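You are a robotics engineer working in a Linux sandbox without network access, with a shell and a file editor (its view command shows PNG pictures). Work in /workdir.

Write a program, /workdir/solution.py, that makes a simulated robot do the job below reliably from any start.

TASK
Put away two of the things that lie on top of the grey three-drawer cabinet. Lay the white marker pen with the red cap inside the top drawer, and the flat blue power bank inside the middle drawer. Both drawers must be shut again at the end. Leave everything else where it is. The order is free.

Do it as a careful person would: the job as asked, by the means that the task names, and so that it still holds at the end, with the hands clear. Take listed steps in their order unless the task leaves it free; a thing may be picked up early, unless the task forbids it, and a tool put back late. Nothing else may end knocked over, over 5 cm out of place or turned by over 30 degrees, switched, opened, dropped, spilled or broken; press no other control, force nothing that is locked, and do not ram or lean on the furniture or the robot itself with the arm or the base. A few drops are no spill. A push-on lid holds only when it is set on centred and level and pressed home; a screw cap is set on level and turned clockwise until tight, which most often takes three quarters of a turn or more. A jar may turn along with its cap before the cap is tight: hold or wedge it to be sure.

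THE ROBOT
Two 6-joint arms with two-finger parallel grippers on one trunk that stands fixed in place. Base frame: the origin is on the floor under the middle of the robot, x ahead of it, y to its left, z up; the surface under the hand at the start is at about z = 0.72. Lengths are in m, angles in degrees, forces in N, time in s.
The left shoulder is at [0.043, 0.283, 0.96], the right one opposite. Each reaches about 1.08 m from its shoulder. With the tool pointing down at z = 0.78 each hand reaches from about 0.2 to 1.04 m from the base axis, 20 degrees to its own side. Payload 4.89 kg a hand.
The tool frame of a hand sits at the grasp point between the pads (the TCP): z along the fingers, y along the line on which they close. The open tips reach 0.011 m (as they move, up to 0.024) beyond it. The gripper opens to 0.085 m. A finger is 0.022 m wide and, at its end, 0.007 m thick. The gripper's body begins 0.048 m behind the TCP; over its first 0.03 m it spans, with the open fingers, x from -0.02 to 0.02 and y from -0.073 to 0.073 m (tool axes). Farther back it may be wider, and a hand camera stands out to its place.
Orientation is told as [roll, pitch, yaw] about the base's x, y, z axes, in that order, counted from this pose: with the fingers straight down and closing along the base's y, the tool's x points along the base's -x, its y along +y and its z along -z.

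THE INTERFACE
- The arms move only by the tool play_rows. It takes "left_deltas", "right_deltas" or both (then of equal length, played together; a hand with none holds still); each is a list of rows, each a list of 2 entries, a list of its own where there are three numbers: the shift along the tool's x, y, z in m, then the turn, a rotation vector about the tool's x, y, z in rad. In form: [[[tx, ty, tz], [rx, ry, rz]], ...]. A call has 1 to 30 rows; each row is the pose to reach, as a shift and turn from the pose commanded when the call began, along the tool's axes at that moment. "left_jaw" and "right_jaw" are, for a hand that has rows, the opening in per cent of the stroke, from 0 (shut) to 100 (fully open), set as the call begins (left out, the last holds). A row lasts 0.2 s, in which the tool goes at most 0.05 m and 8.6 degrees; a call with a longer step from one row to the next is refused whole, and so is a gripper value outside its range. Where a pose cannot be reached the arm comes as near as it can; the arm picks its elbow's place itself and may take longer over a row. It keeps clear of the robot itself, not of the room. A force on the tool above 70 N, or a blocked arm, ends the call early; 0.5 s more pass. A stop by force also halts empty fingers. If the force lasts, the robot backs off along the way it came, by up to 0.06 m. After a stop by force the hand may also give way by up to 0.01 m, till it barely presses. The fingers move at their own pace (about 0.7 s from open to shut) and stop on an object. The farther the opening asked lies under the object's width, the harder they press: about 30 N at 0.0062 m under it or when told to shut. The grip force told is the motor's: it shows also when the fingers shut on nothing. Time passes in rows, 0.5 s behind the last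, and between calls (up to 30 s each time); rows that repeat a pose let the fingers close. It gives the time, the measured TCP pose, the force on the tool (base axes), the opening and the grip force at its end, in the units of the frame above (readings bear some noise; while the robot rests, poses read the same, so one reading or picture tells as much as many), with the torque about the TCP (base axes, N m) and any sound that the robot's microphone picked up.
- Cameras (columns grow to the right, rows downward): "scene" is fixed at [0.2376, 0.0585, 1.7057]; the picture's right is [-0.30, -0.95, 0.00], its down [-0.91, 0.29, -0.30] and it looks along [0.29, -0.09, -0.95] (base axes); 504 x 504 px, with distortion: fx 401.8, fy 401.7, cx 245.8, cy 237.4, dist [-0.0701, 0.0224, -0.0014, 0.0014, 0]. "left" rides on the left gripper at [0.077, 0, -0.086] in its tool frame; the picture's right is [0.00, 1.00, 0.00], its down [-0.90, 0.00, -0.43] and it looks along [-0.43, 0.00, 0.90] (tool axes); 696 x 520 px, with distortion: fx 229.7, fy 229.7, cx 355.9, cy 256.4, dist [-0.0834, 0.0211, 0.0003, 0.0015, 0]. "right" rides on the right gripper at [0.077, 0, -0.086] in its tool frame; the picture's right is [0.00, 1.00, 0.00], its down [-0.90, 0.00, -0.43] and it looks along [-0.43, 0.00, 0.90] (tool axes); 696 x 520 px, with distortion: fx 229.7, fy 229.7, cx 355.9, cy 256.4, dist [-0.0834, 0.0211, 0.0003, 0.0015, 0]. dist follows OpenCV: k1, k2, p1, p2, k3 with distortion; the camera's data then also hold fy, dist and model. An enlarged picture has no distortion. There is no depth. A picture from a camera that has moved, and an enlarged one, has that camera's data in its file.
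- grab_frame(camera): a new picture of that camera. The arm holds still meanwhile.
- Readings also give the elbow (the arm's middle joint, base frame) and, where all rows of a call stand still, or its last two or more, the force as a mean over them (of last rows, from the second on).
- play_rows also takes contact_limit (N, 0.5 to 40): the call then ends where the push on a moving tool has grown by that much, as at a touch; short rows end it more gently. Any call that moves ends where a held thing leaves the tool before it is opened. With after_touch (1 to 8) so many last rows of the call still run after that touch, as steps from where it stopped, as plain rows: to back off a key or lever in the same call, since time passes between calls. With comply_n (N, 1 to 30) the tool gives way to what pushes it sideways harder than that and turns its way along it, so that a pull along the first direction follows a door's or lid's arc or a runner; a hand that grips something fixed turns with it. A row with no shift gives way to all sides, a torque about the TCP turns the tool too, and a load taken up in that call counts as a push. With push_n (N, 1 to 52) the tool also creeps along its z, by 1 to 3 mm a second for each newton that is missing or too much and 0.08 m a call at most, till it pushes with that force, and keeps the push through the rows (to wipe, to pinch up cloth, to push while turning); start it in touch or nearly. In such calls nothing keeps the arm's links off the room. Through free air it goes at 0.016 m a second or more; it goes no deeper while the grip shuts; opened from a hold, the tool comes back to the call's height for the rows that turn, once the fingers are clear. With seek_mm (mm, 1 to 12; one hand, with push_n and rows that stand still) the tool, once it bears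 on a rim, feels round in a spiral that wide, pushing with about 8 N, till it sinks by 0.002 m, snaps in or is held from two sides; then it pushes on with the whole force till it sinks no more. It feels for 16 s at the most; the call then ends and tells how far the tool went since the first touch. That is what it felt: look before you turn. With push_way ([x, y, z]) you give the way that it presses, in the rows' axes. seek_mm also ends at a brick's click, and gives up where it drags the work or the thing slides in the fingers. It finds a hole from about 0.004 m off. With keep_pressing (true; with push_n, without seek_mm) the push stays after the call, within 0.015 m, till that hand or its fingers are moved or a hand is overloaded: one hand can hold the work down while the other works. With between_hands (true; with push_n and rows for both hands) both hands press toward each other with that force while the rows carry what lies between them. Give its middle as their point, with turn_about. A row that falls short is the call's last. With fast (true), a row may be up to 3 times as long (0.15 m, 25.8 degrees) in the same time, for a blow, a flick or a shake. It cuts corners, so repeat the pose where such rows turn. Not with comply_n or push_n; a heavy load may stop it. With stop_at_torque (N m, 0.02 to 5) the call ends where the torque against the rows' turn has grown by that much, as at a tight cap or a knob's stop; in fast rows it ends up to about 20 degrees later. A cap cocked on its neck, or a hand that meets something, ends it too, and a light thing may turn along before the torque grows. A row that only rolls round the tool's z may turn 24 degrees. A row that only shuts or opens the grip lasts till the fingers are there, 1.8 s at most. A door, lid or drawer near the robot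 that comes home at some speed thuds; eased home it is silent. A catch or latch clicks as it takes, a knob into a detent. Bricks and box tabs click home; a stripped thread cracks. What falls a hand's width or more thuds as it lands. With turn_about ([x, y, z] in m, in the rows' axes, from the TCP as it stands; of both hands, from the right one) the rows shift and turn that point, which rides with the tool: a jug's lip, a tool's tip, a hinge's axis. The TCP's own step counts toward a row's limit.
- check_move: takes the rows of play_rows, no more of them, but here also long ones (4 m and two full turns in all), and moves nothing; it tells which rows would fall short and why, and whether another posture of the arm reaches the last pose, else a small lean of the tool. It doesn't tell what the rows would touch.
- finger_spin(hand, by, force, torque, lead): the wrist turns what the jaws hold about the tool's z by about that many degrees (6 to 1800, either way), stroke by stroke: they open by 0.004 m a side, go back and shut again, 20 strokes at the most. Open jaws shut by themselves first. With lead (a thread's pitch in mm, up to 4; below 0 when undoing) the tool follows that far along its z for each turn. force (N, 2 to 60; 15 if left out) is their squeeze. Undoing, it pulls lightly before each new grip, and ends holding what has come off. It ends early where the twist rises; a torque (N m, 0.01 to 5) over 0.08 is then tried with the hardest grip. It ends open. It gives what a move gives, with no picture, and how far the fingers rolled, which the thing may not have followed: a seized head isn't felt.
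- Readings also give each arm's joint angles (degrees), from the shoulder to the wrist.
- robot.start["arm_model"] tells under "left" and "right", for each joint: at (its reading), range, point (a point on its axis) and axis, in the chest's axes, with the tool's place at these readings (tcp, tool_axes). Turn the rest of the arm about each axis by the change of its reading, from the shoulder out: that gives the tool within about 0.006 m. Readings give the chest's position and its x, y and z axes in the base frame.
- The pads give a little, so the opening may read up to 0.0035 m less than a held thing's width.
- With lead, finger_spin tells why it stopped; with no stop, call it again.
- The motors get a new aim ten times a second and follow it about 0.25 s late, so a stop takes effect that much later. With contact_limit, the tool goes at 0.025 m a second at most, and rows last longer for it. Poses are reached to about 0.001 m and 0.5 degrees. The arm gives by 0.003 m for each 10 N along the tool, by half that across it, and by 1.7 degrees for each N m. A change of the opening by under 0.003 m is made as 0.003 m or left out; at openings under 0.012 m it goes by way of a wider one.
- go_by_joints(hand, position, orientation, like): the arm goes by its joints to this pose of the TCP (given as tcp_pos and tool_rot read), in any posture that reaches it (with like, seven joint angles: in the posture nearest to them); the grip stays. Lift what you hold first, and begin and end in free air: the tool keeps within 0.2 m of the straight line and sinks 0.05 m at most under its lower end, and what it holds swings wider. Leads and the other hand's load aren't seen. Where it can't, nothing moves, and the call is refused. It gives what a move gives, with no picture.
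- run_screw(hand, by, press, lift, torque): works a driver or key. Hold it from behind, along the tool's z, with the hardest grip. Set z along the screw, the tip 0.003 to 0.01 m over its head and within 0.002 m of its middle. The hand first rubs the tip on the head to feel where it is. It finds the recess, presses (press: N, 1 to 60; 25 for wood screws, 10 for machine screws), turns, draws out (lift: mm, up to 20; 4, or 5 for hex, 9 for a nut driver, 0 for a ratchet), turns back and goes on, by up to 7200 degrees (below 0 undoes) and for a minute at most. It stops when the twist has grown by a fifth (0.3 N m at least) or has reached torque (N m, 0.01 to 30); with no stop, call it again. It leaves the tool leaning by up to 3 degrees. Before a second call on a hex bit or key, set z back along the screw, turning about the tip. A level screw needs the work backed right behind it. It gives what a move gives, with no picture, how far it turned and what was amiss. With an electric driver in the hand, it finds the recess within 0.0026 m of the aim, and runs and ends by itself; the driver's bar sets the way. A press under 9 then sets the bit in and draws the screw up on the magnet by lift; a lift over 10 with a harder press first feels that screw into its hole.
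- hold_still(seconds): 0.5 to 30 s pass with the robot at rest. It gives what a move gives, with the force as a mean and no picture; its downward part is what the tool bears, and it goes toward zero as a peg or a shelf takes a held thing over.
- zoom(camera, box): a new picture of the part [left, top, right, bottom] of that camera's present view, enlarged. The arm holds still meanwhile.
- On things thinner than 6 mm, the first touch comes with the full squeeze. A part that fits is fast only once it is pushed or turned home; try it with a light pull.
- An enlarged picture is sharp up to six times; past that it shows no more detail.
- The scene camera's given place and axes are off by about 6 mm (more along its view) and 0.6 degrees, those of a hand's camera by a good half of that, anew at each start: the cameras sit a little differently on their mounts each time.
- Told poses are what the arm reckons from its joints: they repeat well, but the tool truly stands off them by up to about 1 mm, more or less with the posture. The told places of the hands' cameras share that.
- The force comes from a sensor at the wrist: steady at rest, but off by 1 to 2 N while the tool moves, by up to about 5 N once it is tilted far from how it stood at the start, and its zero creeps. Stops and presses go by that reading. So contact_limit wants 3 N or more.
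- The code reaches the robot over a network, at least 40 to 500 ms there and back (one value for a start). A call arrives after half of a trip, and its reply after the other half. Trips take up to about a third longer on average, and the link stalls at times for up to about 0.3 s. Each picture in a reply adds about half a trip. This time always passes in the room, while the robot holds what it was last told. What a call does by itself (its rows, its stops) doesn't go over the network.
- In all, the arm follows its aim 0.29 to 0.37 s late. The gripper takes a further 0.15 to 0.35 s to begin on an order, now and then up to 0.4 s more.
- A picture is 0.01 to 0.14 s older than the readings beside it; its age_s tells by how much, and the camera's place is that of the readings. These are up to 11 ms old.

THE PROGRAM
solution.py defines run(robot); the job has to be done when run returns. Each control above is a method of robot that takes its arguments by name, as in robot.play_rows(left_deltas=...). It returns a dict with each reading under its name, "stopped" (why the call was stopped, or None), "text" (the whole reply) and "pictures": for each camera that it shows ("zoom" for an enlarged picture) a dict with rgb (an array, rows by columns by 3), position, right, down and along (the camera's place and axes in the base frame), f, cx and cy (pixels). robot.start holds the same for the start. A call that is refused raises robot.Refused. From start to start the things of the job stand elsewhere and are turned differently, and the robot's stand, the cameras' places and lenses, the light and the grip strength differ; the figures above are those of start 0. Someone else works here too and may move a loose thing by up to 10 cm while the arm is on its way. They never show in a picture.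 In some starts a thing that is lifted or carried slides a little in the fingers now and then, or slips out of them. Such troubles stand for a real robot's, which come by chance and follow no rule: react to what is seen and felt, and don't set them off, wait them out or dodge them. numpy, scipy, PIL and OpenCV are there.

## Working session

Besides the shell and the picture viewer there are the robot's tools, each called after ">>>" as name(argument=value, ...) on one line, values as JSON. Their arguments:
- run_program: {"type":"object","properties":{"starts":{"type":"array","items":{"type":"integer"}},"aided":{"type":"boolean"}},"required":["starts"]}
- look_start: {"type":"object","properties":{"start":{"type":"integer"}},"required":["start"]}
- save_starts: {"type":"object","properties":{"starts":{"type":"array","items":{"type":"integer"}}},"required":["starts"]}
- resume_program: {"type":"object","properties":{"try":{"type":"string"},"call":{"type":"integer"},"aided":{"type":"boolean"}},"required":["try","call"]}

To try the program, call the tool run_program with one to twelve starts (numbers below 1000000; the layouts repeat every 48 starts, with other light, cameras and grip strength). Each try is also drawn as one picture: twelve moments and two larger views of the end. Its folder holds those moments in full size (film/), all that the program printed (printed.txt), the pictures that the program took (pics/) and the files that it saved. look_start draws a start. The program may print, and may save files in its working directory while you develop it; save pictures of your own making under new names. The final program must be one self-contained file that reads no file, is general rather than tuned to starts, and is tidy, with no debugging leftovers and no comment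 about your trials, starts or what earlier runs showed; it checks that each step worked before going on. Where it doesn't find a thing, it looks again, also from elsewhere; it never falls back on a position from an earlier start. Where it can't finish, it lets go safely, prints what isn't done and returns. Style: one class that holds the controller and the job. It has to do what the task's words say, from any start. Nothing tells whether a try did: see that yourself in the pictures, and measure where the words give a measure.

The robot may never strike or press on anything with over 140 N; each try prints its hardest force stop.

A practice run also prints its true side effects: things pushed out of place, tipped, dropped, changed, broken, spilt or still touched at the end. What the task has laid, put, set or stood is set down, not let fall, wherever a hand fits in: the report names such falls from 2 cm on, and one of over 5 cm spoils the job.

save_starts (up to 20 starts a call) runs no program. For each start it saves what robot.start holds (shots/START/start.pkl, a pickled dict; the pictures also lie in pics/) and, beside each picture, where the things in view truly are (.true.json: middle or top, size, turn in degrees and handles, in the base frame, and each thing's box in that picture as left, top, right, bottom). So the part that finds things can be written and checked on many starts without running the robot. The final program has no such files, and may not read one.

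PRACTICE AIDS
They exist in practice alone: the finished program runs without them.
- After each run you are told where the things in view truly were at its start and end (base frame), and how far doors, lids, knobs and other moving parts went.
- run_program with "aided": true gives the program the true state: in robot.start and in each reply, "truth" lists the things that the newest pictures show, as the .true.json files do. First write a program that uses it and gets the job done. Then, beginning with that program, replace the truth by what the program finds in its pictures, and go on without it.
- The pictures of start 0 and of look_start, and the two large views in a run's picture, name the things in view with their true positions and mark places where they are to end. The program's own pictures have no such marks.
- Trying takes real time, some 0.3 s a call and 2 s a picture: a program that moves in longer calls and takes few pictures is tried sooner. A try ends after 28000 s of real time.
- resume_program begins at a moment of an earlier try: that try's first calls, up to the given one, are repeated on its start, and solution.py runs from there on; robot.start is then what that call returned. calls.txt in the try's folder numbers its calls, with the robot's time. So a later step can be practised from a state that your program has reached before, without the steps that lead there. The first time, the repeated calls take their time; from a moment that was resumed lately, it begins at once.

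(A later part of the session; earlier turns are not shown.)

```bash
cd /workdir/dev && wc -l core.py && cat core.py | sed -n 1,520p
```

```text
1158 core.py
"""Lay the red-capped marker in the top drawer and the power bank in the middle drawer.

The cabinet is found by its outline, which also corrects the hand cameras' mounts. Every grip,
view and route is then chosen against a model of the arms, the furniture and the loose things.
Lengths are in m, joint angles in degrees, poses are 4 x 4 matrices.
"""
from functools import cache
from itertools import product
from types import SimpleNamespace as Record

import cv2
import numpy as np
from numpy.linalg import inv, norm
from scipy import ndimage
from scipy.optimize import least_squares
from scipy.sparse.csgraph import dijkstra
from scipy.spatial.distance import cdist
from scipy.spatial.transform import Rotation

AHEAD, ACROSS, UP = np.eye(3)

# The robot, in the base frame. Boxes are (x from, x to, y from, y to, z from, z to).
SIDE = {"left": 1, "right": -1}
OTHER = {"left": "right", "right": "left"}
SHOULDER = {hand: np.array([0.06, 0.42 * side, 0.96]) for hand, side in SIDE.items()}
UPPER_ARM, FOREARM, WRIST_OFFSET, WRIST, TOOL = 0.425, 0.392, 0.134, 0.1, 0.242
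JOINT_RANGE = np.array([[-120, -80, 2, -60, 20, -172], [120, 110, 152, 270, 160, 172]])
PARKED = np.array([-55.0, -15, 105, 90, 90, 0])
TRUNK = [(-0.14, 0.172, -0.56, 0.56, 0, 0.815), (-0.16, 0, -0.1, 0.1, 0.8, 2)]
# Spheres along an arm: way along upper arm, forearm, elbow axis, wrist and tool, then radius.
LINKS = np.array(
    [(t, 0, 0.138, 0, 0, 0.06) for t in np.linspace(0.05, UPPER_ARM, 6)]
    + [(UPPER_ARM, 0, t, 0, 0, 0.06) for t in (0.08, 0.02)]
    + [(UPPER_ARM, t, 0.007, 0, 0, 0.046) for t in np.linspace(0.06, FOREARM, 8)]
    + [(UPPER_ARM, FOREARM, t, 0, 0, 0.046) for t in (-0.015, 0.07)]
    + [(UPPER_ARM, FOREARM, WRIST_OFFSET, t, 0, 0.046) for t in (-0.015, 0.05, 0.11)]
    + [(UPPER_ARM, FOREARM, WRIST_OFFSET, WRIST, t, 0.046) for t in (-0.02, 0.035, 0.08)])
INNER_LINKS = 16
ARM_MARGIN, HAND_MARGIN = 0.015, 0.003
STROKE, PAD = 0.085, 0.011
# Edges of one open finger and of the palm, as a hand's camera sees them (tool frame).
FINGER_EDGES = np.array([
    [(0.011, -0.0485, 0.011), (0.011, -0.0435, 0.011)],
    [(0.009, -0.0425, 0.011), (0, -0.0425, 0.011)],
    [(0, -0.0425, 0.011), (-0.009, -0.0425, 0.011)],
    [(-0.011, -0.0425, 0.008), (-0.011, -0.0425, -0.007)],
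    [(-0.011, -0.0425, -0.007), (-0.011, -0.0425, -0.022)],
    [(0.02, -0.0135, -0.049), (0.02, -0.0065, -0.049)]])
GRIPPER_EDGES = np.concatenate([FINGER_EDGES, FINGER_EDGES[:, ::-1] * (1, -1, 1)])

# The cabinet, in its own frame: origin on the floor under the handles, x out of the drawers.
BACK, FRONT, HALF_WIDTH, TOP = -0.587, -0.036, 0.23, 0.72
INNER_BACK, INNER_FRONT, INNER_HALF = -0.534, -0.068, 0.185
PANEL, BAR, HANDLE_HEIGHTS = 0.018, 0.012, (0.623, 0.441, 0.186)
DRAWERS = {
    "top": dict(floor=0.584, rim=0.662, panel=(0.551, 0.695), handle=0.623, pull=0.34),
    "middle": dict(floor=0.365, rim=0.495, panel=(0.333, 0.549), handle=0.441, pull=0.425)}
CORNERS = np.array([(FRONT, -HALF_WIDTH, TOP), (FRONT, HALF_WIDTH, TOP),
                    (BACK, HALF_WIDTH, TOP), (BACK, -HALF_WIDTH, TOP)])
OUTLINE = np.array([(a + (b - a) * k / 8, a + (b - a) * (k + 1) / 8)
                    for a, b in zip(CORNERS, np.roll(CORNERS, -1, 0)) for k in range(8)])
# The cabinet's body, the walls, the shelf and the side table.
FURNITURE = [(BACK, FRONT, -HALF_WIDTH, HALF_WIDTH, 0, TOP), (-1, -0.6, -3, 3, 0, 3),
             (-1, 3, 1.6, 2, 0, 3), (-0.6, -0.2, -1.6, -0.35, 0, 0.94),
             (0.5, 1.6, -1.6, -0.55, 0, 0.9)]
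CELL, CLUTTER_HEIGHT, FLAT_HEIGHT = 0.002, 0.05, 0.026
BARE, FAINT, SOLID = range(3)

# The things. Patches give the stretches that each colour takes along a thing's length.
THINGS = [
    dict(name="marker", drawer="top", size=(0.135, 0.018, 0.018), opening=0.04, least_fit=0.3,
         patches=dict(red=[(0.0205, 0.0675), (-0.0675, -0.061)], white=[(-0.061, 0.0205)]),
         shifts=(-0.04, -0.02, 0, 0.02, 0.04), balance=0.1, skews=(0, 15, 30, 42, 52), slides=False),
    dict(name="power bank", drawer="middle", size=(0.14, 0.068, 0.016), opening=STROKE,
         least_fit=0.6, patches=dict(blue=[(-0.07, 0.07)]), shifts=(-0.02, 0, 0.02), balance=0.6,
         skews=(0,), slides=True)]
TILTS = (-47, -40, -30, -20, -10, 0, 10, 20, 30)

# Length of one row of a move.
FREE, LADEN, GENTLE, FEELING = 0.045, 0.03, 0.016, 0.005


def rigid(position, axes):
    """Pose, or array of poses, from positions and rotation matrices."""
    position = np.asarray(position, float)
    result = np.zeros(np.broadcast_shapes(position.shape[:-1], axes.shape[:-2]) + (4, 4))
    result[..., :3, :3], result[..., :3, 3], result[..., 3, 3] = axes, position, 1
    return result


def pose(position=(0, 0, 0), turn=(0, 0, 0)):
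    """Pose, or array of poses, from positions and rotation vectors."""
    turn = np.asarray(turn, float)
    axes = Rotation.from_rotvec(turn.reshape(-1, 3)).as_matrix()
    return rigid(position, axes.reshape(turn.shape + (3,)))


def split(poses):
    """Positions and rotation vectors of poses."""
    return poses[..., :3, 3], Rotation.from_matrix(poses[..., :3, :3]).as_rotvec()


def vector(x, y, z):
    return np.stack(np.broadcast_arrays(x, y, z), -1).astype(float)


def combinations(*values):
    return [a.ravel() for a in np.meshgrid(*values, indexing="ij")]


def apply(poses, points):
    return points @ np.swapaxes(poses[..., :3, :3], -1, -2) + poses[..., None, :3, 3]


def pointing(heading, tilt):
    """Tool pose with the fingers down, tilted about their closing line and turned to a heading."""
    return pose(turn=vector(0, 0, heading)) @ pose(turn=vector(0, np.pi - tilt, 0))


def backed_off(tools, height):
    """Where the tool waits above a pose at which it works."""
    return pose(UP * (height - 0.03)) @ tools @ pose(UP * -0.05)


def forward_kinematics(hand, joints):
    """Tool poses and the centres of the arm's spheres."""
    side = SIDE[hand]
    q1, q2, q3, q4, q5, q6 = np.moveaxis(np.radians(joints)[..., None], -2, 0)
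    outward = np.cos(q1) * AHEAD - side * np.sin(q1) * ACROSS
    inward = side * np.cross(outward, UP)
    upper, fore, wrist, normal = (np.sin(a) * outward + np.cos(a) * UP for a in (
        q2, q2 + q3, q2 + q3 - q4 + np.pi / 2, q2 + q3 - q4 + np.pi))
    z = np.sin(q5) * normal + np.cos(q5) * inward
    x = side * np.cross(z, wrist) * np.sin(q6) - wrist * np.cos(q6)
    links = np.stack([upper, fore, inward, wrist, z], -2)
    tip = SHOULDER[hand] + np.array([UPPER_ARM, FOREARM, WRIST_OFFSET, WRIST, TOOL]) @ links
    return rigid(tip, np.stack([x, np.cross(z, x), z], -1)), SHOULDER[hand] + LINKS[:, :5] @ links


def inverse_kinematics(hand, tools):
    """Joint angles with the elbow up, and the reach to spare (negative where out of reach)."""
    side, x, z = SIDE[hand], tools[..., :3, 0], tools[..., :3, 2]
    centre = tools[..., :3, 3] - TOOL * z - SHOULDER[hand]
    radius = np.maximum(norm(centre[..., :2], axis=-1), WRIST_OFFSET)
    heading = np.arctan2(centre[..., 1], centre[..., 0]) + side * np.arcsin(WRIST_OFFSET / radius)
    outward = vector(np.cos(heading), np.sin(heading), 0)
    q5 = np.arccos((side * np.cross(outward, UP) * z).sum(-1).clip(-1, 1))
    lean = np.arctan2((z * outward).sum(-1), z[..., 2]) - np.pi / 2
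    wrist = np.sin(lean)[..., None] * outward + np.cos(lean)[..., None] * UP
    out, rise = ((centre - WRIST * wrist) * outward).sum(-1), centre[..., 2] - WRIST * wrist[..., 2]
    span = np.hypot(out, rise)
    q3 = np.arccos(((span**2 - UPPER_ARM**2 - FOREARM**2) / (2 * UPPER_ARM * FOREARM)).clip(-1, 1))
    q2 = np.arctan2(out, rise) - np.arctan2(FOREARM * np.sin(q3), UPPER_ARM + FOREARM * np.cos(q3))
    q4 = (q2 + q3 + np.pi / 2 - lean + 1.3) % (2 * np.pi) - 1.3
    q6 = np.arctan2(side * (x * np.cross(z, wrist)).sum(-1), -(x * wrist).sum(-1))
    joints = np.degrees(np.stack([-side * heading, q2, q3, q4, q5, q6], -1))
    inside = np.minimum(joints - JOINT_RANGE[0], JOINT_RANGE[1] - joints)
    inside[..., 2] = JOINT_RANGE[1, 2] - joints[..., 2]
    spare = np.minimum(UPPER_ARM + FOREARM - 0.004 - span, 0.003 * inside.min(-1))
    return joints, np.minimum(spare, radius - WRIST_OFFSET - 0.05)


def tip_reach(opening):
    """How far the finger tips stand out beyond the tool's origin."""
    return np.sqrt(0.0571**2 - (opening / 2 - 0.005) ** 2) - 0.032


def gripper_spheres(opening):
    """Spheres (x, y, z, radius) of the gripper's body and of its pads, in the tool frame."""
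    y, z = opening / 2, tip_reach(opening)
    body = [(0, 0, -0.085, 0.036), (0, 0, -0.12, 0.042), (0.08, 0, -0.097, 0.022),
            (0.055, 0, -0.105, 0.015), (-0.042, 0, -0.1, 0.024)]
    pads = []
    for s in (-1, 1):
        body += [(x, s * (y + 0.025), z - 0.051, 0.009) for x in (-0.008, 0.008)]
        body += [(0, s * (0.045 + y / 4), -0.068, 0.018), (0, s * 0.045, -0.088, 0.022)]
        pads += [(x, s * (y + 0.0035), z - back, 0.005)
                 for x in (-0.007, 0.007) for back in (0.004, 0.018)]
        pads += [(0, s * (y + 0.009), z - 0.035, 0.012)]
    return np.array(body), np.array(pads)


def box_distance(points, boxes):
    """Signed distance from each point to the nearest box."""
    points = np.moveaxis(points, -1, 0).astype(np.float32)
    nearest = np.inf
    for box in np.reshape(boxes, (-1, 3, 2)).tolist():
        x, y, z = (np.maximum(low - p, p - high) for p, (low, high) in zip(points, box))
        outside = np.sqrt(x.clip(0) ** 2 + y.clip(0) ** 2 + z.clip(0) ** 2)
        nearest = np.minimum(nearest, outside + np.maximum(np.maximum(x, y), z).clip(max=0))
    return nearest


def sphere_distance(points, centres, radii):
    """Signed distance from each point to the nearest sphere."""
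    square = ((points**2).sum(-1)[..., None] + (centres**2).sum(-1)[..., None, :]
              - 2 * points @ np.swapaxes(centres, -1, -2))
    return (np.sqrt(square.clip(0)) - radii).min(-1)


def hidden(eyes, points, boxes):
    """Whether a box lies between each eye and each point."""
    eyes = eyes[..., None, :]
    rays = points - eyes + 1e-9
    result = False
    for box in np.reshape(boxes, (-1, 3, 2)):
        a, b = (box[:, 0] - eyes) / rays, (box[:, 1] - eyes) / rays
        enter, leave = np.minimum(a, b).max(-1), np.maximum(a, b).min(-1)
        result = result | ((enter < leave) & (enter < 0.999) & (leave > 0))
    return result


def to_pixels(view, points):
    """Pixel coordinates of points given in the camera's frame."""
    x, y = np.moveaxis(points[..., :2] / np.maximum(points[..., 2:], 1e-3), -1, 0)
    k1, k2, p1, p2, k3 = view.distortion
    r2 = np.minimum(x * x + y * y, 5)
    radial = 1 + r2 * (k1 + r2 * (k2 + r2 * k3))
    bent = [x * radial + 2 * p1 * x * y + p2 * (r2 + 2 * x * x),
            y * radial + 2 * p2 * x * y + p1 * (r2 + 2 * y * y)]
    return np.stack(bent, -1) * view.focal + view.centre


def in_picture(view, points):
    pixels = to_pixels(view, points)
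    return (points[..., 2] > 0.02) & ((pixels > 2) & (pixels < view.size - 3)).all(-1)


def sample(image, pixels):
    return cv2.remap(image, pixels.astype(np.float32), None, cv2.INTER_LINEAR,
                     borderMode=cv2.BORDER_REPLICATE)


def edge_profiles(view, edges, offsets):
    """Normals of edges in the picture, and the colour gradient at offsets along these."""
    along = np.linspace(0, 1, 12)[:, None]
    line = to_pixels(view, edges[:, :1] + along * (edges[:, 1:] - edges[:, :1]))
    normals = (line[:, -1] - line[:, 0])[:, ::-1] * (1, -1)
    normals /= norm(normals, axis=-1, keepdims=True)
    pixels = line[:, :, None] + offsets[:, None] * normals[:, None, None]
    strips = sample(view.colour, pixels.reshape(-1, len(offsets), 2))
    return normals, np.gradient(strips.reshape(pixels.shape[:3] + (3,)).mean(1), offsets, axis=1)


def disc(diameter):
    size = int(diameter / CELL) | 1
    return cv2.getStructuringElement(cv2.MORPH_ELLIPSE, (size, size))


class Trouble(Exception):
    """A step did not work."""


class Job:
    def __init__(self, robot):
        self.robot = robot
        self.state = robot.start
        self.random = np.random.default_rng(0)
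        self.cabinet = pose()
        self.views = [self.make_view(*item) for item in robot.start["pictures"].items()]
        self.lens = {view.camera: view for view in self.views}
        self.mount = {hand: inv(self.tool(hand)) @ self.lens[hand].told for hand in SIDE}
        self.mount_error = {hand: np.zeros(6) for hand in SIDE}
        self.top = self.make_surface("cabinet top", BACK, FRONT, HALF_WIDTH, floor=TOP, rim=TOP)
        self.drawers = {
            name: self.make_surface(f"{name} drawer", INNER_BACK, INNER_FRONT, INNER_HALF, **data)
            for name, data in DRAWERS.items()}
        self.things = [self.make_thing(**data) for data in THINGS]
        self.hand = None
        self.leeway = 0

    @staticmethod
    def make_view(camera, picture):
        axes = np.column_stack([picture["right"], picture["down"], picture["along"]])
        colour = np.log(picture["rgb"].astype(np.float32) + 12)
        return Record(camera=camera, told=rigid(picture["position"], axes),
                      colour=cv2.GaussianBlur(colour, (0, 0), 0.7),
                      size=np.array(colour.shape[1::-1]),
                      focal=np.array([picture["f"], picture.get("fy", picture["f"])]),
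                      centre=np.array([picture["cx"], picture["cy"]]),
                      distortion=picture.get("dist", np.zeros(5)))

    @staticmethod
    def make_surface(name, back, front, half, **data):
        """A level face on which things lie; what has not been seen of it counts as cluttered."""
        x, y = np.meshgrid(np.arange(back, front, CELL), np.arange(-half, half, CELL), indexing="ij")
        return Record(name=name, cells=vector(x, y, 0), area=(back, front, -half, half), travel=0.0, shut=True,
                      clutter=np.full(x.shape, SOLID), layers=[], looks={hand: [] for hand in SIDE},
                      marked=np.zeros(x.shape, bool),
                      hover=max(0.08, data["rim"] - data["floor"] + 0.03), **data)

    @staticmethod
    def make_thing(size, **data):
        """A thing, with spheres that fill it; its frame lies under its middle, x along it."""
        length, width, height = size
        x, y = combinations(np.linspace(height - length, length - height, 8) / 2,
                            np.linspace(height - width, width - height, round(width / height)) / 2)
        return Record(length=length, width=width, height=height, balls=vector(x, y, height / 2),
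                      surface=None, lie=None, laid=False, misses=[], **data)

    # ---- Readings

    def tool(self, hand):
        turn = Rotation.from_euler("xyz", self.state[f"{hand}_tool_rot"], degrees=True)
        return rigid(self.state[f"{hand}_tcp_pos"], turn.as_matrix() * (-1, 1, -1))

    def joints(self, hand):
        return np.delete(self.state[f"{hand}_joint angles"], 2)

    def opening(self, hand):
        return min(max(self.state[f"{hand}_width"], 0), STROKE)

    def holds(self, hand, width):
        return width - 0.006 < self.opening(hand) < width + 0.005

    # ---- Model of the room

    def surface_frame(self, surface):
        return self.cabinet @ pose((surface.travel, 0, surface.floor))

    def solids(self):
        """The furniture as boxes in the cabinet's frame, with the drawers as they stand."""
        boxes = FURNITURE + [(FRONT, BAR / 2, -0.086, 0.086, z - BAR / 2, z + BAR / 2)
                             for z in HANDLE_HEIGHTS]
        for drawer in self.drawers.values():
            if drawer.travel > 0.005:
                out, bottom, face = drawer.travel, drawer.panel[0], FRONT + drawer.travel
                boxes += [
                    (face, out + BAR / 2, -0.086, 0.086,
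                     drawer.handle - BAR / 2, drawer.handle + BAR / 2),
                    (face - PANEL, face, -HALF_WIDTH, HALF_WIDTH, *drawer.panel),
                    (INNER_FRONT + out, face, -0.21, 0.21, bottom, drawer.rim),
                    (FRONT, face, -0.21, -INNER_HALF, bottom, drawer.rim),
                    (FRONT, face, INNER_HALF, 0.21, bottom, drawer.rim),
                    (FRONT, face, -0.21, 0.21, bottom, drawer.floor)]
        return boxes

    def map_obstacles(self, surface, clutter):
        """Distance maps of the clutter on a surface, each with the height that it may have.

        Things on the top lie down, so only stout ones are tall; in a drawer, slim ones may stand.
        """
        if surface is self.top:
            inside = CELL * ndimage.distance_transform_edt(clutter != BARE)
            layers = [(inside > 0.008, 0.036), (inside > 0.016, 0.045)]
        else:
            clutter = np.pad(clutter[1:-1, 1:-1], 1, constant_values=SOLID)
            layers = [(ndimage.binary_opening(clutter == SOLID, disc(0.01)), CLUTTER_HEIGHT)]
        surface.layers = [(CELL * (ndimage.distance_transform_edt(~mask) - 0.5), height)
                          for mask, height in layers + [(clutter != BARE, FLAT_HEIGHT)] if mask.any()]

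    def clutter_distance(self, surface, points):
        """Distance from points, given in a surface's frame, to the things on that surface."""
        cell = (points[..., :2] - surface.cells[0, 0, :2]) / CELL
        index = np.rint(cell).clip(0, np.array(surface.clutter.shape) - 1).astype(int)
        beyond = CELL * norm(cell - index, axis=-1)
        nearest = np.ones(points.shape[:-1])
        for field, height in surface.layers:
            level = np.hypot(field[index[..., 0], index[..., 1]], beyond)
            nearest = np.minimum(nearest, np.hypot(level, (points[..., 2] - height).clip(0)))
        return nearest + self.leeway

    def clearance(self, hand, joints, opening, load=None, touching=None, other=PARKED):
        """Room that the arm, the hand and its load have beyond their margins.

        While the hand is touching a surface or drawer, its pads and load only mind the loose
        things there. Otherwise it keeps above the height that any loose thing may have.
        """
        tools, links = forward_kinematics(hand, joints)
        body, pads = gripper_spheres(opening)
        spheres = np.concatenate([body, pads] + ([] if load is None else [load]))
        centres = np.concatenate([links, apply(tools, spheres[:, :3])], -2)
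        boxes = self.solids() + [
            (s.area[0] + s.travel, s.area[1] + s.travel, *s.area[2:], s.floor, s.floor + CLUTTER_HEIGHT)
            for s in (self.top, *self.drawers.values()) if touching is None]
        gaps = box_distance(apply(inv(self.cabinet), centres), boxes)
        if touching is not None:
            gaps[..., len(LINKS) + len(body):] = 1
            gaps = np.minimum(gaps, self.clutter_distance(
                touching, apply(inv(self.surface_frame(touching)), centres)))

        idle = OTHER[hand]
        idle_tool, idle_links = forward_kinematics(idle, other)
        idle_arm = np.vstack([idle_links, SHOULDER[idle], apply(idle_tool, UP * [[-0.09], [-0.02]])])
        own = np.concatenate([box_distance(centres[..., :len(LINKS), :], TRUNK), np.minimum(
            box_distance(centres[..., len(LINKS):, :], TRUNK) - ARM_MARGIN,
            sphere_distance(centres[..., len(LINKS):, :], links[..., :INNER_LINKS, :],
                            LINKS[:INNER_LINKS, 5] + ARM_MARGIN))], -1)
        own = np.minimum(own, sphere_distance(centres, idle_arm, np.r_[LINKS[:, 5], 0.09, 0.11, 0.08]))
        radii = np.r_[LINKS[:, 5] + ARM_MARGIN, spheres[:, 3] + HAND_MARGIN]
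        return (np.minimum(gaps, own) - radii).min(-1)

    def slack(self, hand, tools, opening, load=None, touching=None):
        """Reach and room to spare at tool poses; positive where the arm can take them."""
        joints, spare = inverse_kinematics(hand, tools)
        near = spare > -0.002
        if near.any():
            room = self.clearance(hand, joints[near], opening, load, touching)
            spare[near] = np.minimum(spare[near], room)
        return spare

    def approach_slack(self, hand, tools, opening, surface, load=None):
        """Slack on the straight way down to working poses on a surface."""
        hovers = backed_off(tools, surface.hover)
        spare = self.slack(hand, tools, opening, load, surface)
        for share, touching in ((0.3, surface), (0.7, None), (1, None)):
            near = spare > 0
            between = tools[near] + share * (hovers[near] - tools[near])
            spare[near] = np.minimum(spare[near], self.slack(hand, between, opening, load, touching))
        return spare

    def shelter(self, hand, joints):
        """How safely a thing that slipped from the fingers would land on the top or in a drawer."""
        tools = inv(self.cabinet) @ forward_kinematics(hand, joints)[0]
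        x, y, z = np.moveaxis(tools[..., :3, 3], -1, 0)
        front = INNER_FRONT + max(drawer.travel for drawer in self.drawers.values())
        half = np.where(x < FRONT, HALF_WIDTH, INNER_HALF)
        return np.min([x - BACK, front - x, half - abs(y), TOP + 0.22 - z], 0)

    def search_route(self, hand, start, goal, opening, load, shelter, margin):
        """Joint angles to pass on a free way to the goal, from a lazily checked road map."""
        other = self.joints(OTHER[hand])

        def room(joints):
            gaps = self.clearance(hand, joints, opening, load, other=other)
            return np.where(self.shelter(hand, joints) < shelter, -1, gaps)

        @cache
        def free(a, b):
            steps = 3 + int(abs(nodes[a] - nodes[b]) @ (1, 1, 1, 1, 0.3, 0.3))
            return room(np.linspace(nodes[a], nodes[b], steps)).min() >= min(needed[a], needed[b])

        count, draw = 700, self.random
        blend = start + draw.uniform(-0.3, 1.3, (count, 1)).clip(0, 1) * (goal - start)
        spread = draw.choice([0, 0.15, 0.4, 1], (count, 1))
        tools = forward_kinematics(hand, blend + spread * draw.normal(0, 15, (count, 6)))[0]
        tools[:, :3, 3] += spread * draw.normal(0, 0.1, (count, 3))
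        tools[:, 2, 3] += 0.5 * draw.random(count) ** 2
        nodes, spare = inverse_kinematics(hand, tools)
        nodes = np.vstack([start, goal, nodes[(spare > 0) & (room(nodes) > margin)][:200]])
        needed = np.minimum(room(nodes) - 0.002, margin)
        places = forward_kinematics(hand, nodes)[0][:, :3, 3]
        cost = 2 + cdist(nodes, nodes) / 15 + cdist(places, places) / FREE
        far = cost.argsort(1).argsort(1) > 20
        cost[far & far.T] = np.inf
        way, blocked = [0, 1], not free(0, 1)
        while blocked:
            previous = dijkstra(cost, indices=1, return_predecessors=True)[1]
            if previous[0] < 0:
                return None
            way = [0]
            while way[-1] != 1:
                way.append(previous[way[-1]])
            blocked = [(a, b) for a, b in zip(way, way[1:]) if not free(a, b)]
            for a, b in blocked:
                cost[a, b] = cost[b, a] = np.inf
        short = [0]
        while short[-1] != 1:
            short.append(next(b for b in way[::-1] if free(short[-1], b)))
        return nodes[short]

    def route(self, hand, start, goal, opening, load=None):
        """A free way, with as much room as can be had; a load stays low over the furniture."""
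        at_ends = self.shelter(hand, np.array([start, goal])).min() - 0.01
        sheltered = [] if load is None else [min(at_ends, 0.07), min(at_ends, 0.02)]
        for shelter, margin in product(sheltered + [-np.inf], (0.012, 0.006, 0.002)):
            way = self.search_route(hand, start, goal, opening, load, shelter, margin)
            if way is not None:
                return way
        raise Trouble(f"no free way for the {hand} arm")

    # ---- Moving

    def play(self, hand, poses, opening=None, **options):
        """One call through the given tool poses; tells whether it was stopped early."""
        shifts, turns = split(inv(self.tool(hand)) @ poses)
        options[f"{hand}_deltas"] = np.stack([shifts, turns], 1).tolist()
        if opening is not None:
            options[f"{hand}_jaw"] = float(100 * opening / STROKE)
        self.state = self.robot.play_rows(**options)
        return bool(self.state["stopped"])

    def set_jaws(self, hand, opening):
        self.play(hand, self.tool(hand)[None], opening)

    def follow(self, hand, path, step, opening=None, **options):
        """Follow path(0..1), easing in and out; tells whether a touch ended a guarded move."""
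        poses = path(np.linspace(0, 1, 41))
        shifts, turns = split(inv(poses[:-1]) @ poses[1:])
        turn_step = np.radians(7.5) * min(1, step / LADEN)
        length = 40 * max(norm(shifts, axis=-1).max() / step, norm(turns, axis=-1).max() / turn_step)
        pieces = int(max(length / 27, norm(turns, axis=-1).sum() / 2.6)) + 1
        rows = np.arange(1, int(length / pieces) + 4)
        progress = np.minimum(np.minimum(rows, rows[::-1]), 3).cumsum()
        for piece in range(pieces):
            if self.play(hand, path((piece + progress / progress[-1]) / pieces), opening, **options):
                if "contact_limit" in options:
                    return True
                raise Trouble(self.state["stopped"])
        shift, turn = split(inv(poses[-1]) @ self.tool(hand))
        if not options and (norm(shift) > 0.008 or norm(turn) > 0.06):
            raise Trouble(f"the {hand} arm fell short")
        return False

    def line(self, hand, goal, step, opening=None, **options):
        start = self.tool(hand)
        shift, turn = split(inv(start) @ goal)
        return self.follow(hand, lambda s: start @ pose(s[:, None] * shift, s[:, None] * turn),
                           step, opening, **options)

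    def travel(self, hand, way, step, opening=None):
        way[0] = inverse_kinematics(hand, self.tool(hand))[0]
        for a, b in zip(way, way[1:]):
            self.follow(hand, lambda s: forward_kinematics(hand, a + s[:, None] * (b - a))[0],
                        step, opening)

    def go_to_joints(self, hand, goal, opening=None):
        widest = max(self.opening(hand), opening or 0)
        self.travel(hand, self.route(hand, self.joints(hand), goal, widest), FREE, opening)
```

```bash
cd /workdir/dev && sed -n 520,860p core.py
```

```text
    def park(self, hand):
        if abs(self.joints(hand) - PARKED).max() > 3:
            self.go_to_joints(hand, PARKED)

    def go_to(self, hand, goal, opening=None):
        """Bring one hand to a pose through free air, with the other out of the way."""
        self.park(OTHER[hand])
        self.hand = hand
        self.go_to_joints(hand, inverse_kinematics(hand, goal)[0], opening)

    # ---- Seeing

    def camera_pose(self, view):
        error = self.mount_error.get(view.camera, np.zeros(6))
        return view.told @ pose(error[:3], error[3:])

    def past_fingers(self, hand, points):
        """Whether points, in the frame of a hand's camera, are in sight past the open gripper."""
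        eye, rays = self.mount[hand][:3, 3], points @ self.mount[hand][:3, :3].T
        _, y, z = np.moveaxis(eye + rays * eye[0] / np.maximum(-rays[..., :1], 1e-6), -1, 0)
        return (z > 0.031) | ((abs(y) < 0.033) & (z > -0.028))

    def take_picture(self, camera, box=None):
        self.state = self.robot.hold_still(seconds=0.5)
        if box is None:
            picture = self.robot.grab_frame(camera=camera)["pictures"][camera]
        else:
            picture = self.robot.zoom(camera=camera, box=box)["pictures"]["zoom"]
        self.views.append(self.make_view(camera, picture))
        return self.views[-1]

    def search_cabinet(self):
        """Rough pose of the cabinet: the rectangle of its size with the most edge along it."""
        cell, count = 0.005, 400
        axis = (np.arange(count) - count / 2) * cell
        middle = np.array([0.7, 0, TOP])
        plane = middle + vector(axis[:, None], axis, 0)
        fields = []
        for view in self.views[-6:]:
            points = apply(inv(self.camera_pose(view)), plane)
            flat = sample(cv2.GaussianBlur(view.colour, (0, 0), 0.7), to_pixels(view, points))
            gradient = (cv2.Sobel(flat, -1, 0, 1) + 1j * cv2.Sobel(flat, -1, 1, 0)) / 8
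            valid = ndimage.binary_erosion(in_picture(view, points), iterations=2)
            fields.append(valid * (gradient**2).sum(-1) / ((abs(gradient) ** 2).sum(-1) + 0.0012))
        long, wide = round((FRONT - BACK) / 2 / cell), round(HALF_WIDTH / cell)
        found = []
        for yaw in np.arange(0, 180, 1.5):
            turn, sides = cv2.getRotationMatrix2D((count / 2, count / 2), -yaw, 1), 0
            for field in fields:
                aligned = (field * np.exp(-2j * np.radians(yaw))).real.astype(np.float32)
                aligned = cv2.warpAffine(aligned, turn, (count, count))
                ends = ndimage.maximum_filter1d(cv2.blur(aligned, (2 * wide, 1)), 5, axis=0)
                flanks = ndimage.maximum_filter1d(cv2.blur(-aligned, (1, 2 * long)), 5, axis=1)
                sides += np.clip([np.roll(ends, long, 0), np.roll(ends, -long, 0),
                                  np.roll(flanks, wide, 1), np.roll(flanks, -wide, 1)], 0, None)
            score = cv2.GaussianBlur(np.sqrt(sides).mean(0), (0, 0), 1)
            i, j = np.unravel_index(score.argmax(), score.shape)
            found.append((score[i, j], pose(middle * (1, 1, 0), UP * np.radians(yaw))
                          @ pose((axis[i], axis[j], 0))))
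        centre = max(found, key=lambda item: item[0])[1]
        if centre[:3, 0] @ centre[:3, 3] > 0:
            centre = centre @ pose(turn=UP * np.pi)
        return centre @ pose(AHEAD * -(BACK + FRONT) / 2)

    def search_mount(self, hand):
        """Rough shift of a hand's camera on its mount, from the dark outline of the gripper."""
        view, edges = self.lens[hand], apply(inv(self.mount[hand]), GRIPPER_EDGES)
        offsets, steps = np.arange(-30, 30.1, 0.5), np.linspace(-0.012, 0.012, 25)
        normals, gradients = edge_profiles(view, edges, offsets)
        shifts, middles = vector(*combinations(steps, steps, steps)), edges.mean(1)
        moved = to_pixels(view, middles - shifts[:, None]) - to_pixels(view, middles)
        score = sum(np.interp(offset, offsets, np.tanh(gradient.mean(-1) / 0.1))
                    for offset, gradient in zip((moved * normals).sum(-1).T, gradients))
        return np.r_[shifts[(score - (norm(shifts, axis=-1) / 0.012) ** 2).argmax()], 0, 0, 0]

    def fit_outlines(self, reaches):
        """Fit the cabinet's pose and the cameras' mounts to the edges of the top and the fingers.

        Tells what share of the top's outline the newest picture shows where it should be.
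        """
        views = [view for view in self.views if view.camera in SIDE]
        views, offsets, guess = views[:2] + views[2:][-6:], np.arange(-30, 30.1, 0.5), self.cabinet
        spread = np.r_[0.02, 0.02, 0.03, np.tile(np.repeat([0.004, 0.009], 3), 2)]

        def adopt(values):
            self.cabinet = guess @ pose((*values[:2], 0), UP * values[2])
            self.mount_error = dict(zip(SIDE, values[3:].reshape(2, 6)))

        def edges(view):
            to_camera = inv(self.camera_pose(view))
            tool = view.told @ inv(self.mount[view.camera])
            return np.concatenate([apply(to_camera @ self.cabinet, OUTLINE),
                                   apply(to_camera @ tool, GRIPPER_EDGES)])

        def measure(view, reach):
            ends, gripper = edges(view), np.arange(len(OUTLINE) + len(GRIPPER_EDGES)) >= len(OUTLINE)
            used = in_picture(view, ends).all(1) & (gripper | self.past_fingers(view.camera, ends).all(1))
            if not used.any():
                return None
            normals, gradients = edge_profiles(view, ends[used], offsets)
            middles, strength = ends[used].mean(1), norm(gradients, axis=-1) * view.focal[0] / 400
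            window = np.where(gripper[used], 0.001, reach / 2) / norm(middles, axis=-1)
            window = np.maximum(window * view.focal[0], 1.5)[:, None]
            peaks = strength >= ndimage.maximum_filter1d(strength, 3, axis=1)
            best = (peaks * np.tanh(strength / 0.04) * np.exp(-0.5 * (offsets / window) ** 2)).argmax(1)
            a, b, c = (strength[np.arange(len(best)), best.clip(1, len(offsets) - 2) + k] for k in (-1, 0, 1))
            offset = offsets[best] + (0.25 * (a - c) / np.minimum(a - 2 * b + c, -1e-6)).clip(-0.25, 0.25)
            return Record(view=view, used=used, normals=normals, weights=np.tanh(b / 0.03),
                          pixels=to_pixels(view, middles) + normals * offset[:, None])

        def misfit(seen):
            expected = to_pixels(seen.view, edges(seen.view)[seen.used].mean(1))
            return ((expected - seen.pixels) * seen.normals).sum(-1) * 230 / seen.view.focal[0]

        def residuals(values, measured, scale):
            adopt(values)
            errors = np.concatenate([misfit(seen) * seen.weights for seen in measured]) / scale
            return np.r_[np.sign(errors) * np.sqrt(np.log1p(errors**2)) * scale / 0.5, values / spread]

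        values = np.r_[0, 0, 0, self.mount_error["left"], self.mount_error["right"]]
        for reach in reaches:
            measured = [seen for seen in (measure(view, reach) for view in views) if seen]
            values = least_squares(residuals, values, x_scale=spread, max_nfev=12,
                                   args=(measured, 120 * reach)).x
            adopt(values)
        newest = measured[-1]
        outline = newest.used[:len(OUTLINE)].sum()
        return ((abs(misfit(newest)) < 1) & (newest.weights > 0.3))[:outline].sum() / len(OUTLINE)

    def rectify(self, view, surface, height):
        """The picture on a surface's cells at some height, relative to the surface's own colour."""
        points = apply(self.surface_frame(surface), surface.cells + UP * height)
        camera = self.camera_pose(view)
        local = apply(inv(camera), points)
        to_cabinet = inv(self.cabinet)
        seen = (in_picture(view, local) & self.past_fingers(view.camera, local)
                & ~hidden((to_cabinet @ camera)[:3, 3], apply(to_cabinet, points), self.solids()))
        colour = sample(view.colour, to_pixels(view, local))
        if seen.any():
            saturation = np.ptp(colour[seen], axis=-1)
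            colour -= np.median(colour[seen][saturation <= np.median(saturation)], 0)
        return colour, seen

    def find_clutter(self, view, surface):
        """Which cells of a surface are seen, and whether each is bare, faintly marked or covered."""
        colour, seen = self.rectify(view, surface, 0.004)
        seen = ndimage.binary_erosion(seen, iterations=3, border_value=1)
        colour = cv2.GaussianBlur(colour, (0, 0), 0.8)
        shade = colour.mean(-1)
        solid = (np.ptp(colour, axis=-1) > 0.3) | (shade < -1)
        edge = np.hypot(cv2.Sobel(shade, -1, 0, 1), cv2.Sobel(shade, -1, 1, 0)) / 8 > 0.035
        edge[:3] = edge[-3:] = edge[:, :3] = edge[:, -3:] = False
        labels, count = ndimage.label((solid | edge) & seen)
        marks = (np.bincount(labels.ravel()) > 12)[labels] & (labels > 0)
        anything = cv2.morphologyEx(marks.astype(np.uint8), cv2.MORPH_CLOSE, disc(0.018)) > 0
        return seen, anything * np.where(solid, SOLID, FAINT)

    def match(self, view, surface, thing):
        """Pose of a thing in a surface's frame, by its colour patches, and how well these fit."""
        colour, seen = self.rectify(view, surface, thing.height / 2)
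        seen = ndimage.binary_erosion(seen).astype(np.float32)
        red, green, blue = np.moveaxis(colour, -1, 0)
        around = cv2.resize(ndimage.median_filter(green[::4, ::4], 9), green.shape[::-1])
        cues = dict(red=(red - np.maximum(green, blue) - 0.2) / 0.35,
                    blue=(blue - np.maximum(red, green) - 0.1) / 0.25,
                    white=(colour.min(-1) - around + 0.25) / 0.6)
        x, y = combinations(*(np.linspace(-1, 1, int(size / 0.003) + 7) * (size / 2 + 0.009)
                              for size in (thing.length, thing.width)))
        maps, weights = [], []
        for name, spans in thing.patches.items():
            depth = np.max([np.minimum(x - low, high - x) for low, high in spans], 0)
            depth = np.minimum(depth, thing.width / 2 - abs(y))
            weight = np.tanh(depth / 0.003) * (depth > -0.0095)
            weights.append(weight / weight.clip(0).sum())
            maps.append(cv2.GaussianBlur((cues[name].clip(0, 1) - 0.5) * seen, (0, 0), 1))

        def under(field, guesses):
            points = apply(pose(guesses * (1, 1, 0), guesses * UP), vector(x, y, 0))
            return sample(field, ((points[..., :2] - surface.cells[0, 0, :2]) / CELL)[..., ::-1])

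        def score(guesses):
            return sum(under(cue, guesses) @ weight for cue, weight in zip(maps, weights))

        def refine(guesses):
            steps = vector(*combinations(*[np.linspace(-1, 1, 5)] * 3)) * (0.006, 0.006, 0.12)
            for scale in (1, 1, 0.5, 0.25, 0.1):
                guesses = guesses[score(guesses).argmax()] + steps * scale
            return guesses[score(guesses).argmax()]

        spots = surface.cells[::3, ::3][maps[0][::3, ::3] > 0]
        if not len(spots):
            return None, 0
        spots = spots[::len(spots) // 150 + 1]
        yaw, index = combinations(np.radians(np.arange(0, 360, 10)), np.arange(len(spots)))
        lead = x @ weights[0].clip(0)
        guesses = spots[index] + vector(-lead * np.cos(yaw), -lead * np.sin(yaw), yaw)
        guesses = np.array([refine(sector) for sector in np.split(guesses, 6)])
        best = guesses[score(guesses).argmax()]
        visible = under(seen, best[None])[0]
        filled = (under(maps[0], best[None])[0] + visible / 2) @ weights[0]
        return pose(best * (1, 1, 0), best * UP), filled / max(visible @ weights[0].clip(0), 0.9)

    def examine(self, view, surface, thing):
        """Update a surface's clutter from a picture; tells whether the thing lies there.

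        Faint marks close to the thing are its shadow, unless they were there before it.
        """
        seen, clutter = self.find_clutter(view, surface)
        surface.clutter[seen] = clutter[seen]
        clutter, (lie, fit) = surface.clutter, self.match(view, surface, thing)
        if fit > thing.least_fit:
            thing.surface, thing.lie = surface, lie
            outside = abs(apply(inv(lie), surface.cells)[..., :2]) - (thing.length / 2, thing.width / 2)
            own = np.where((clutter == SOLID) | surface.marked, 0.009, 0.022)
            clutter = np.where(norm(outside.clip(0), axis=-1) < own, BARE, clutter)
        elif surface is not self.top:
            surface.marked[seen] = ndimage.binary_dilation(clutter != BARE, iterations=4)[seen]
        self.map_obstacles(surface, clutter)
        return fit > thing.least_fit

    def choose_view(self, surface, hands):
        """A hand and a tool pose, unlike the last ones, that show much of a surface from above."""
        count, draw = 2500, self.random
        back, front, _, half = surface.area
        if surface is not self.top:
            back = min(FRONT + 0.01 - surface.travel, front)
        grid = vector(*combinations(np.linspace(back, front, 10), np.linspace(-half, half, 10)), 0)
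        points, to_cabinet = apply(self.surface_frame(surface), grid), inv(self.cabinet)
        lean, bearing, roll = np.sqrt(draw.random(count)) * 0.75, *draw.uniform(0, 2 * np.pi, (2, count))
        axes = (pose(turn=vector(np.cos(bearing), np.sin(bearing), 0) * lean[:, None])
                @ pointing(roll, 0))[:, :3, :3]
        eyes = points.mean(0) - axes[..., 2] * draw.uniform(0.35, 0.62, (count, 1))
        rays = eyes[:, None] - points
        distance = norm(rays, axis=-1)
        quality = rays[..., 2] / distance**1.3 * ~hidden(
            apply(to_cabinet, eyes), apply(to_cabinet, points), self.solids())
        options = []
        for hand in hands:
            tools = rigid(eyes, axes) @ pose(-self.mount[hand][:3, 3])
            stale = sum((axes[..., 0] @ last[:3, 0] + 0.3).clip(0) for last in surface.looks[hand][-1:])
            local = apply(inv(tools @ self.mount[hand]), points)
            shown = in_picture(self.lens[hand], local) & self.past_fingers(hand, local)
            effort = abs(inverse_kinematics(hand, tools)[0] - self.joints(hand)).max(-1)
            score = (quality * shown).mean(-1) - 0.0006 * effort - 0.15 * stale + 0.1 * (hand == self.hand)
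            score[self.slack(hand, tools, STROKE) < 0.025] = -np.inf
            options.append((score.max(), hand, tools[score.argmax()]))
        score, hand, tool = max(options, key=lambda option: option[0])
        if score == -np.inf:
            raise Trouble(f"no view of the {surface.name}")
        surface.looks[hand].append(tool)
        return hand, tool, points

    def survey(self, surface, hands=tuple(SIDE)):
        """An enlarged picture of a whole surface."""
        hand, tool, points = self.choose_view(surface, hands)
        self.go_to(hand, tool, STROKE)
        lens = self.lens[hand]
        pixels = to_pixels(lens, apply(inv(tool @ self.mount[hand]), points))
        box = np.r_[np.maximum(pixels.min(0) - 28, 0), np.minimum(pixels.max(0) + 28, lens.size)]
        return self.take_picture(hand, box.astype(int).tolist())

    def confirm_cabinet(self, hands=tuple(SIDE)):
        """Look at the top from another place; tells whether its outline is where it should be."""
        self.survey(self.top, hands)
        return self.fit_outlines((0.025, 0.015, 0.008, 0.004)) > 0.45

    def find_cabinet(self):
        self.mount_error = {hand: self.search_mount(hand) for hand in SIDE}
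        for heading in (None, -30, 0, -55):
            if heading is not None:
                for hand in SIDE:
                    self.go_to_joints(hand, np.array([heading, -5, 85, 55, 90, 0]), STROKE)
                for camera in self.lens:
                    self.take_picture(camera)
            self.cabinet = self.search_cabinet()
            self.fit_outlines((0.02, 0.012, 0.006))
            if self.confirm_cabinet():
                for hand in (self.hand, OTHER[self.hand], OTHER[self.hand]):
                    self.attempt(self.confirm_cabinet, [hand])
                return
        raise Trouble("the cabinet was not found")

    def find_thing(self, thing, surfaces):
        """Look for a thing on each of the surfaces, from several places if need be."""
        for _ in range(3):
            for surface in surfaces:
                if self.examine(self.survey(surface), surface, thing):
                    return
        raise Trouble(f"the {thing.name} was not found")

    # ---- Drawers

    def drawer_holds(self, drawer):
        """Ways to hold a shut drawer: its bar from above and in front, or its panel's top edge."""
        holds = []
        for y, lean, swing, flip in zip(*combinations(
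                (-0.02, 0, 0.02), range(35, 72, 6), range(-40, 41, 10), (90, -90))):
            tool = (pose((0, y, drawer.handle), ACROSS * np.radians(lean))
                    @ pointing(*np.radians([flip, swing])) @ pose(UP * (0.014 - tip_reach(BAR))))
            holds.append((tool, BAR, abs(lean - 45) + abs(swing) + 200 * abs(y)))
        for y, swing, flip in zip(*combinations((-0.16, 0, 0.16), range(-45, 46, 15), (90, -90))):
            tool = (pose((FRONT - PANEL / 2, y, drawer.panel[1])) @ pointing(*np.radians([flip, swing]))
                    @ pose(UP * (0.017 - tip_reach(PANEL))))
            holds.append((tool, PANEL, 10 + abs(swing)))
        tools, widths, awkward = map(np.array, zip(*holds))
        return self.cabinet @ tools, widths, awkward

    def choose_hold(self, drawer, goal):
        """The hand and hold that take a drawer farthest toward the goal, and the travel reached."""
        tools, widths, awkward = self.drawer_holds(drawer)
        start, options = drawer.travel, []
        for hand in SIDE:
            alive, reached, room = np.arange(len(tools)), np.full(len(tools), start), np.ones(len(tools))
            for travel in np.linspace(start, goal, int(abs(goal - start) / 0.02) + 2):
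                drawer.travel = travel
                moved = pose(self.cabinet[:3, 0] * travel) @ tools[alive]
                spare = np.minimum(self.slack(hand, moved, 0.04, touching=drawer),
                                   self.slack(hand, moved @ pose(UP * -0.06), 0.04))
                alive = alive[spare > 0]
                reached[alive], room[alive] = travel, np.minimum(room[alive], spare[spare > 0])
            drawer.travel = start
            effort = abs(inverse_kinematics(hand, pose(self.cabinet[:3, 0] * start) @ tools)[0]
                         - self.joints(hand)).max(-1)
            score = (abs(reached - start) + 0.1 * (reached == goal) + (reached != start) * room.clip(0, 0.015)
                     - 0.0002 * awkward - 0.00005 * effort + 0.01 * (hand == self.hand))
            best = score.argmax()
            options.append((score[best], hand, tools[best], widths[best], reached[best]))
        return max(options, key=lambda option: option[0])[1:]

    def shift_drawer(self, drawer, hand, hold, width, goal):
        """Take hold of a drawer, move it to the given travel and let go."""
        axis = self.cabinet[:3, 0]
        grip = pose(axis * drawer.travel) @ hold
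        self.go_to(hand, grip @ pose(UP * -0.06), width + 0.024)
        try:
            self.line(hand, grip @ pose(UP * -0.03), GENTLE)
            if self.line(hand, grip, FEELING, contact_limit=8):
                raise Trouble(f"the fingers met something at the {drawer.name}")
            self.set_jaws(hand, 0)
            if not self.holds(hand, width):
```

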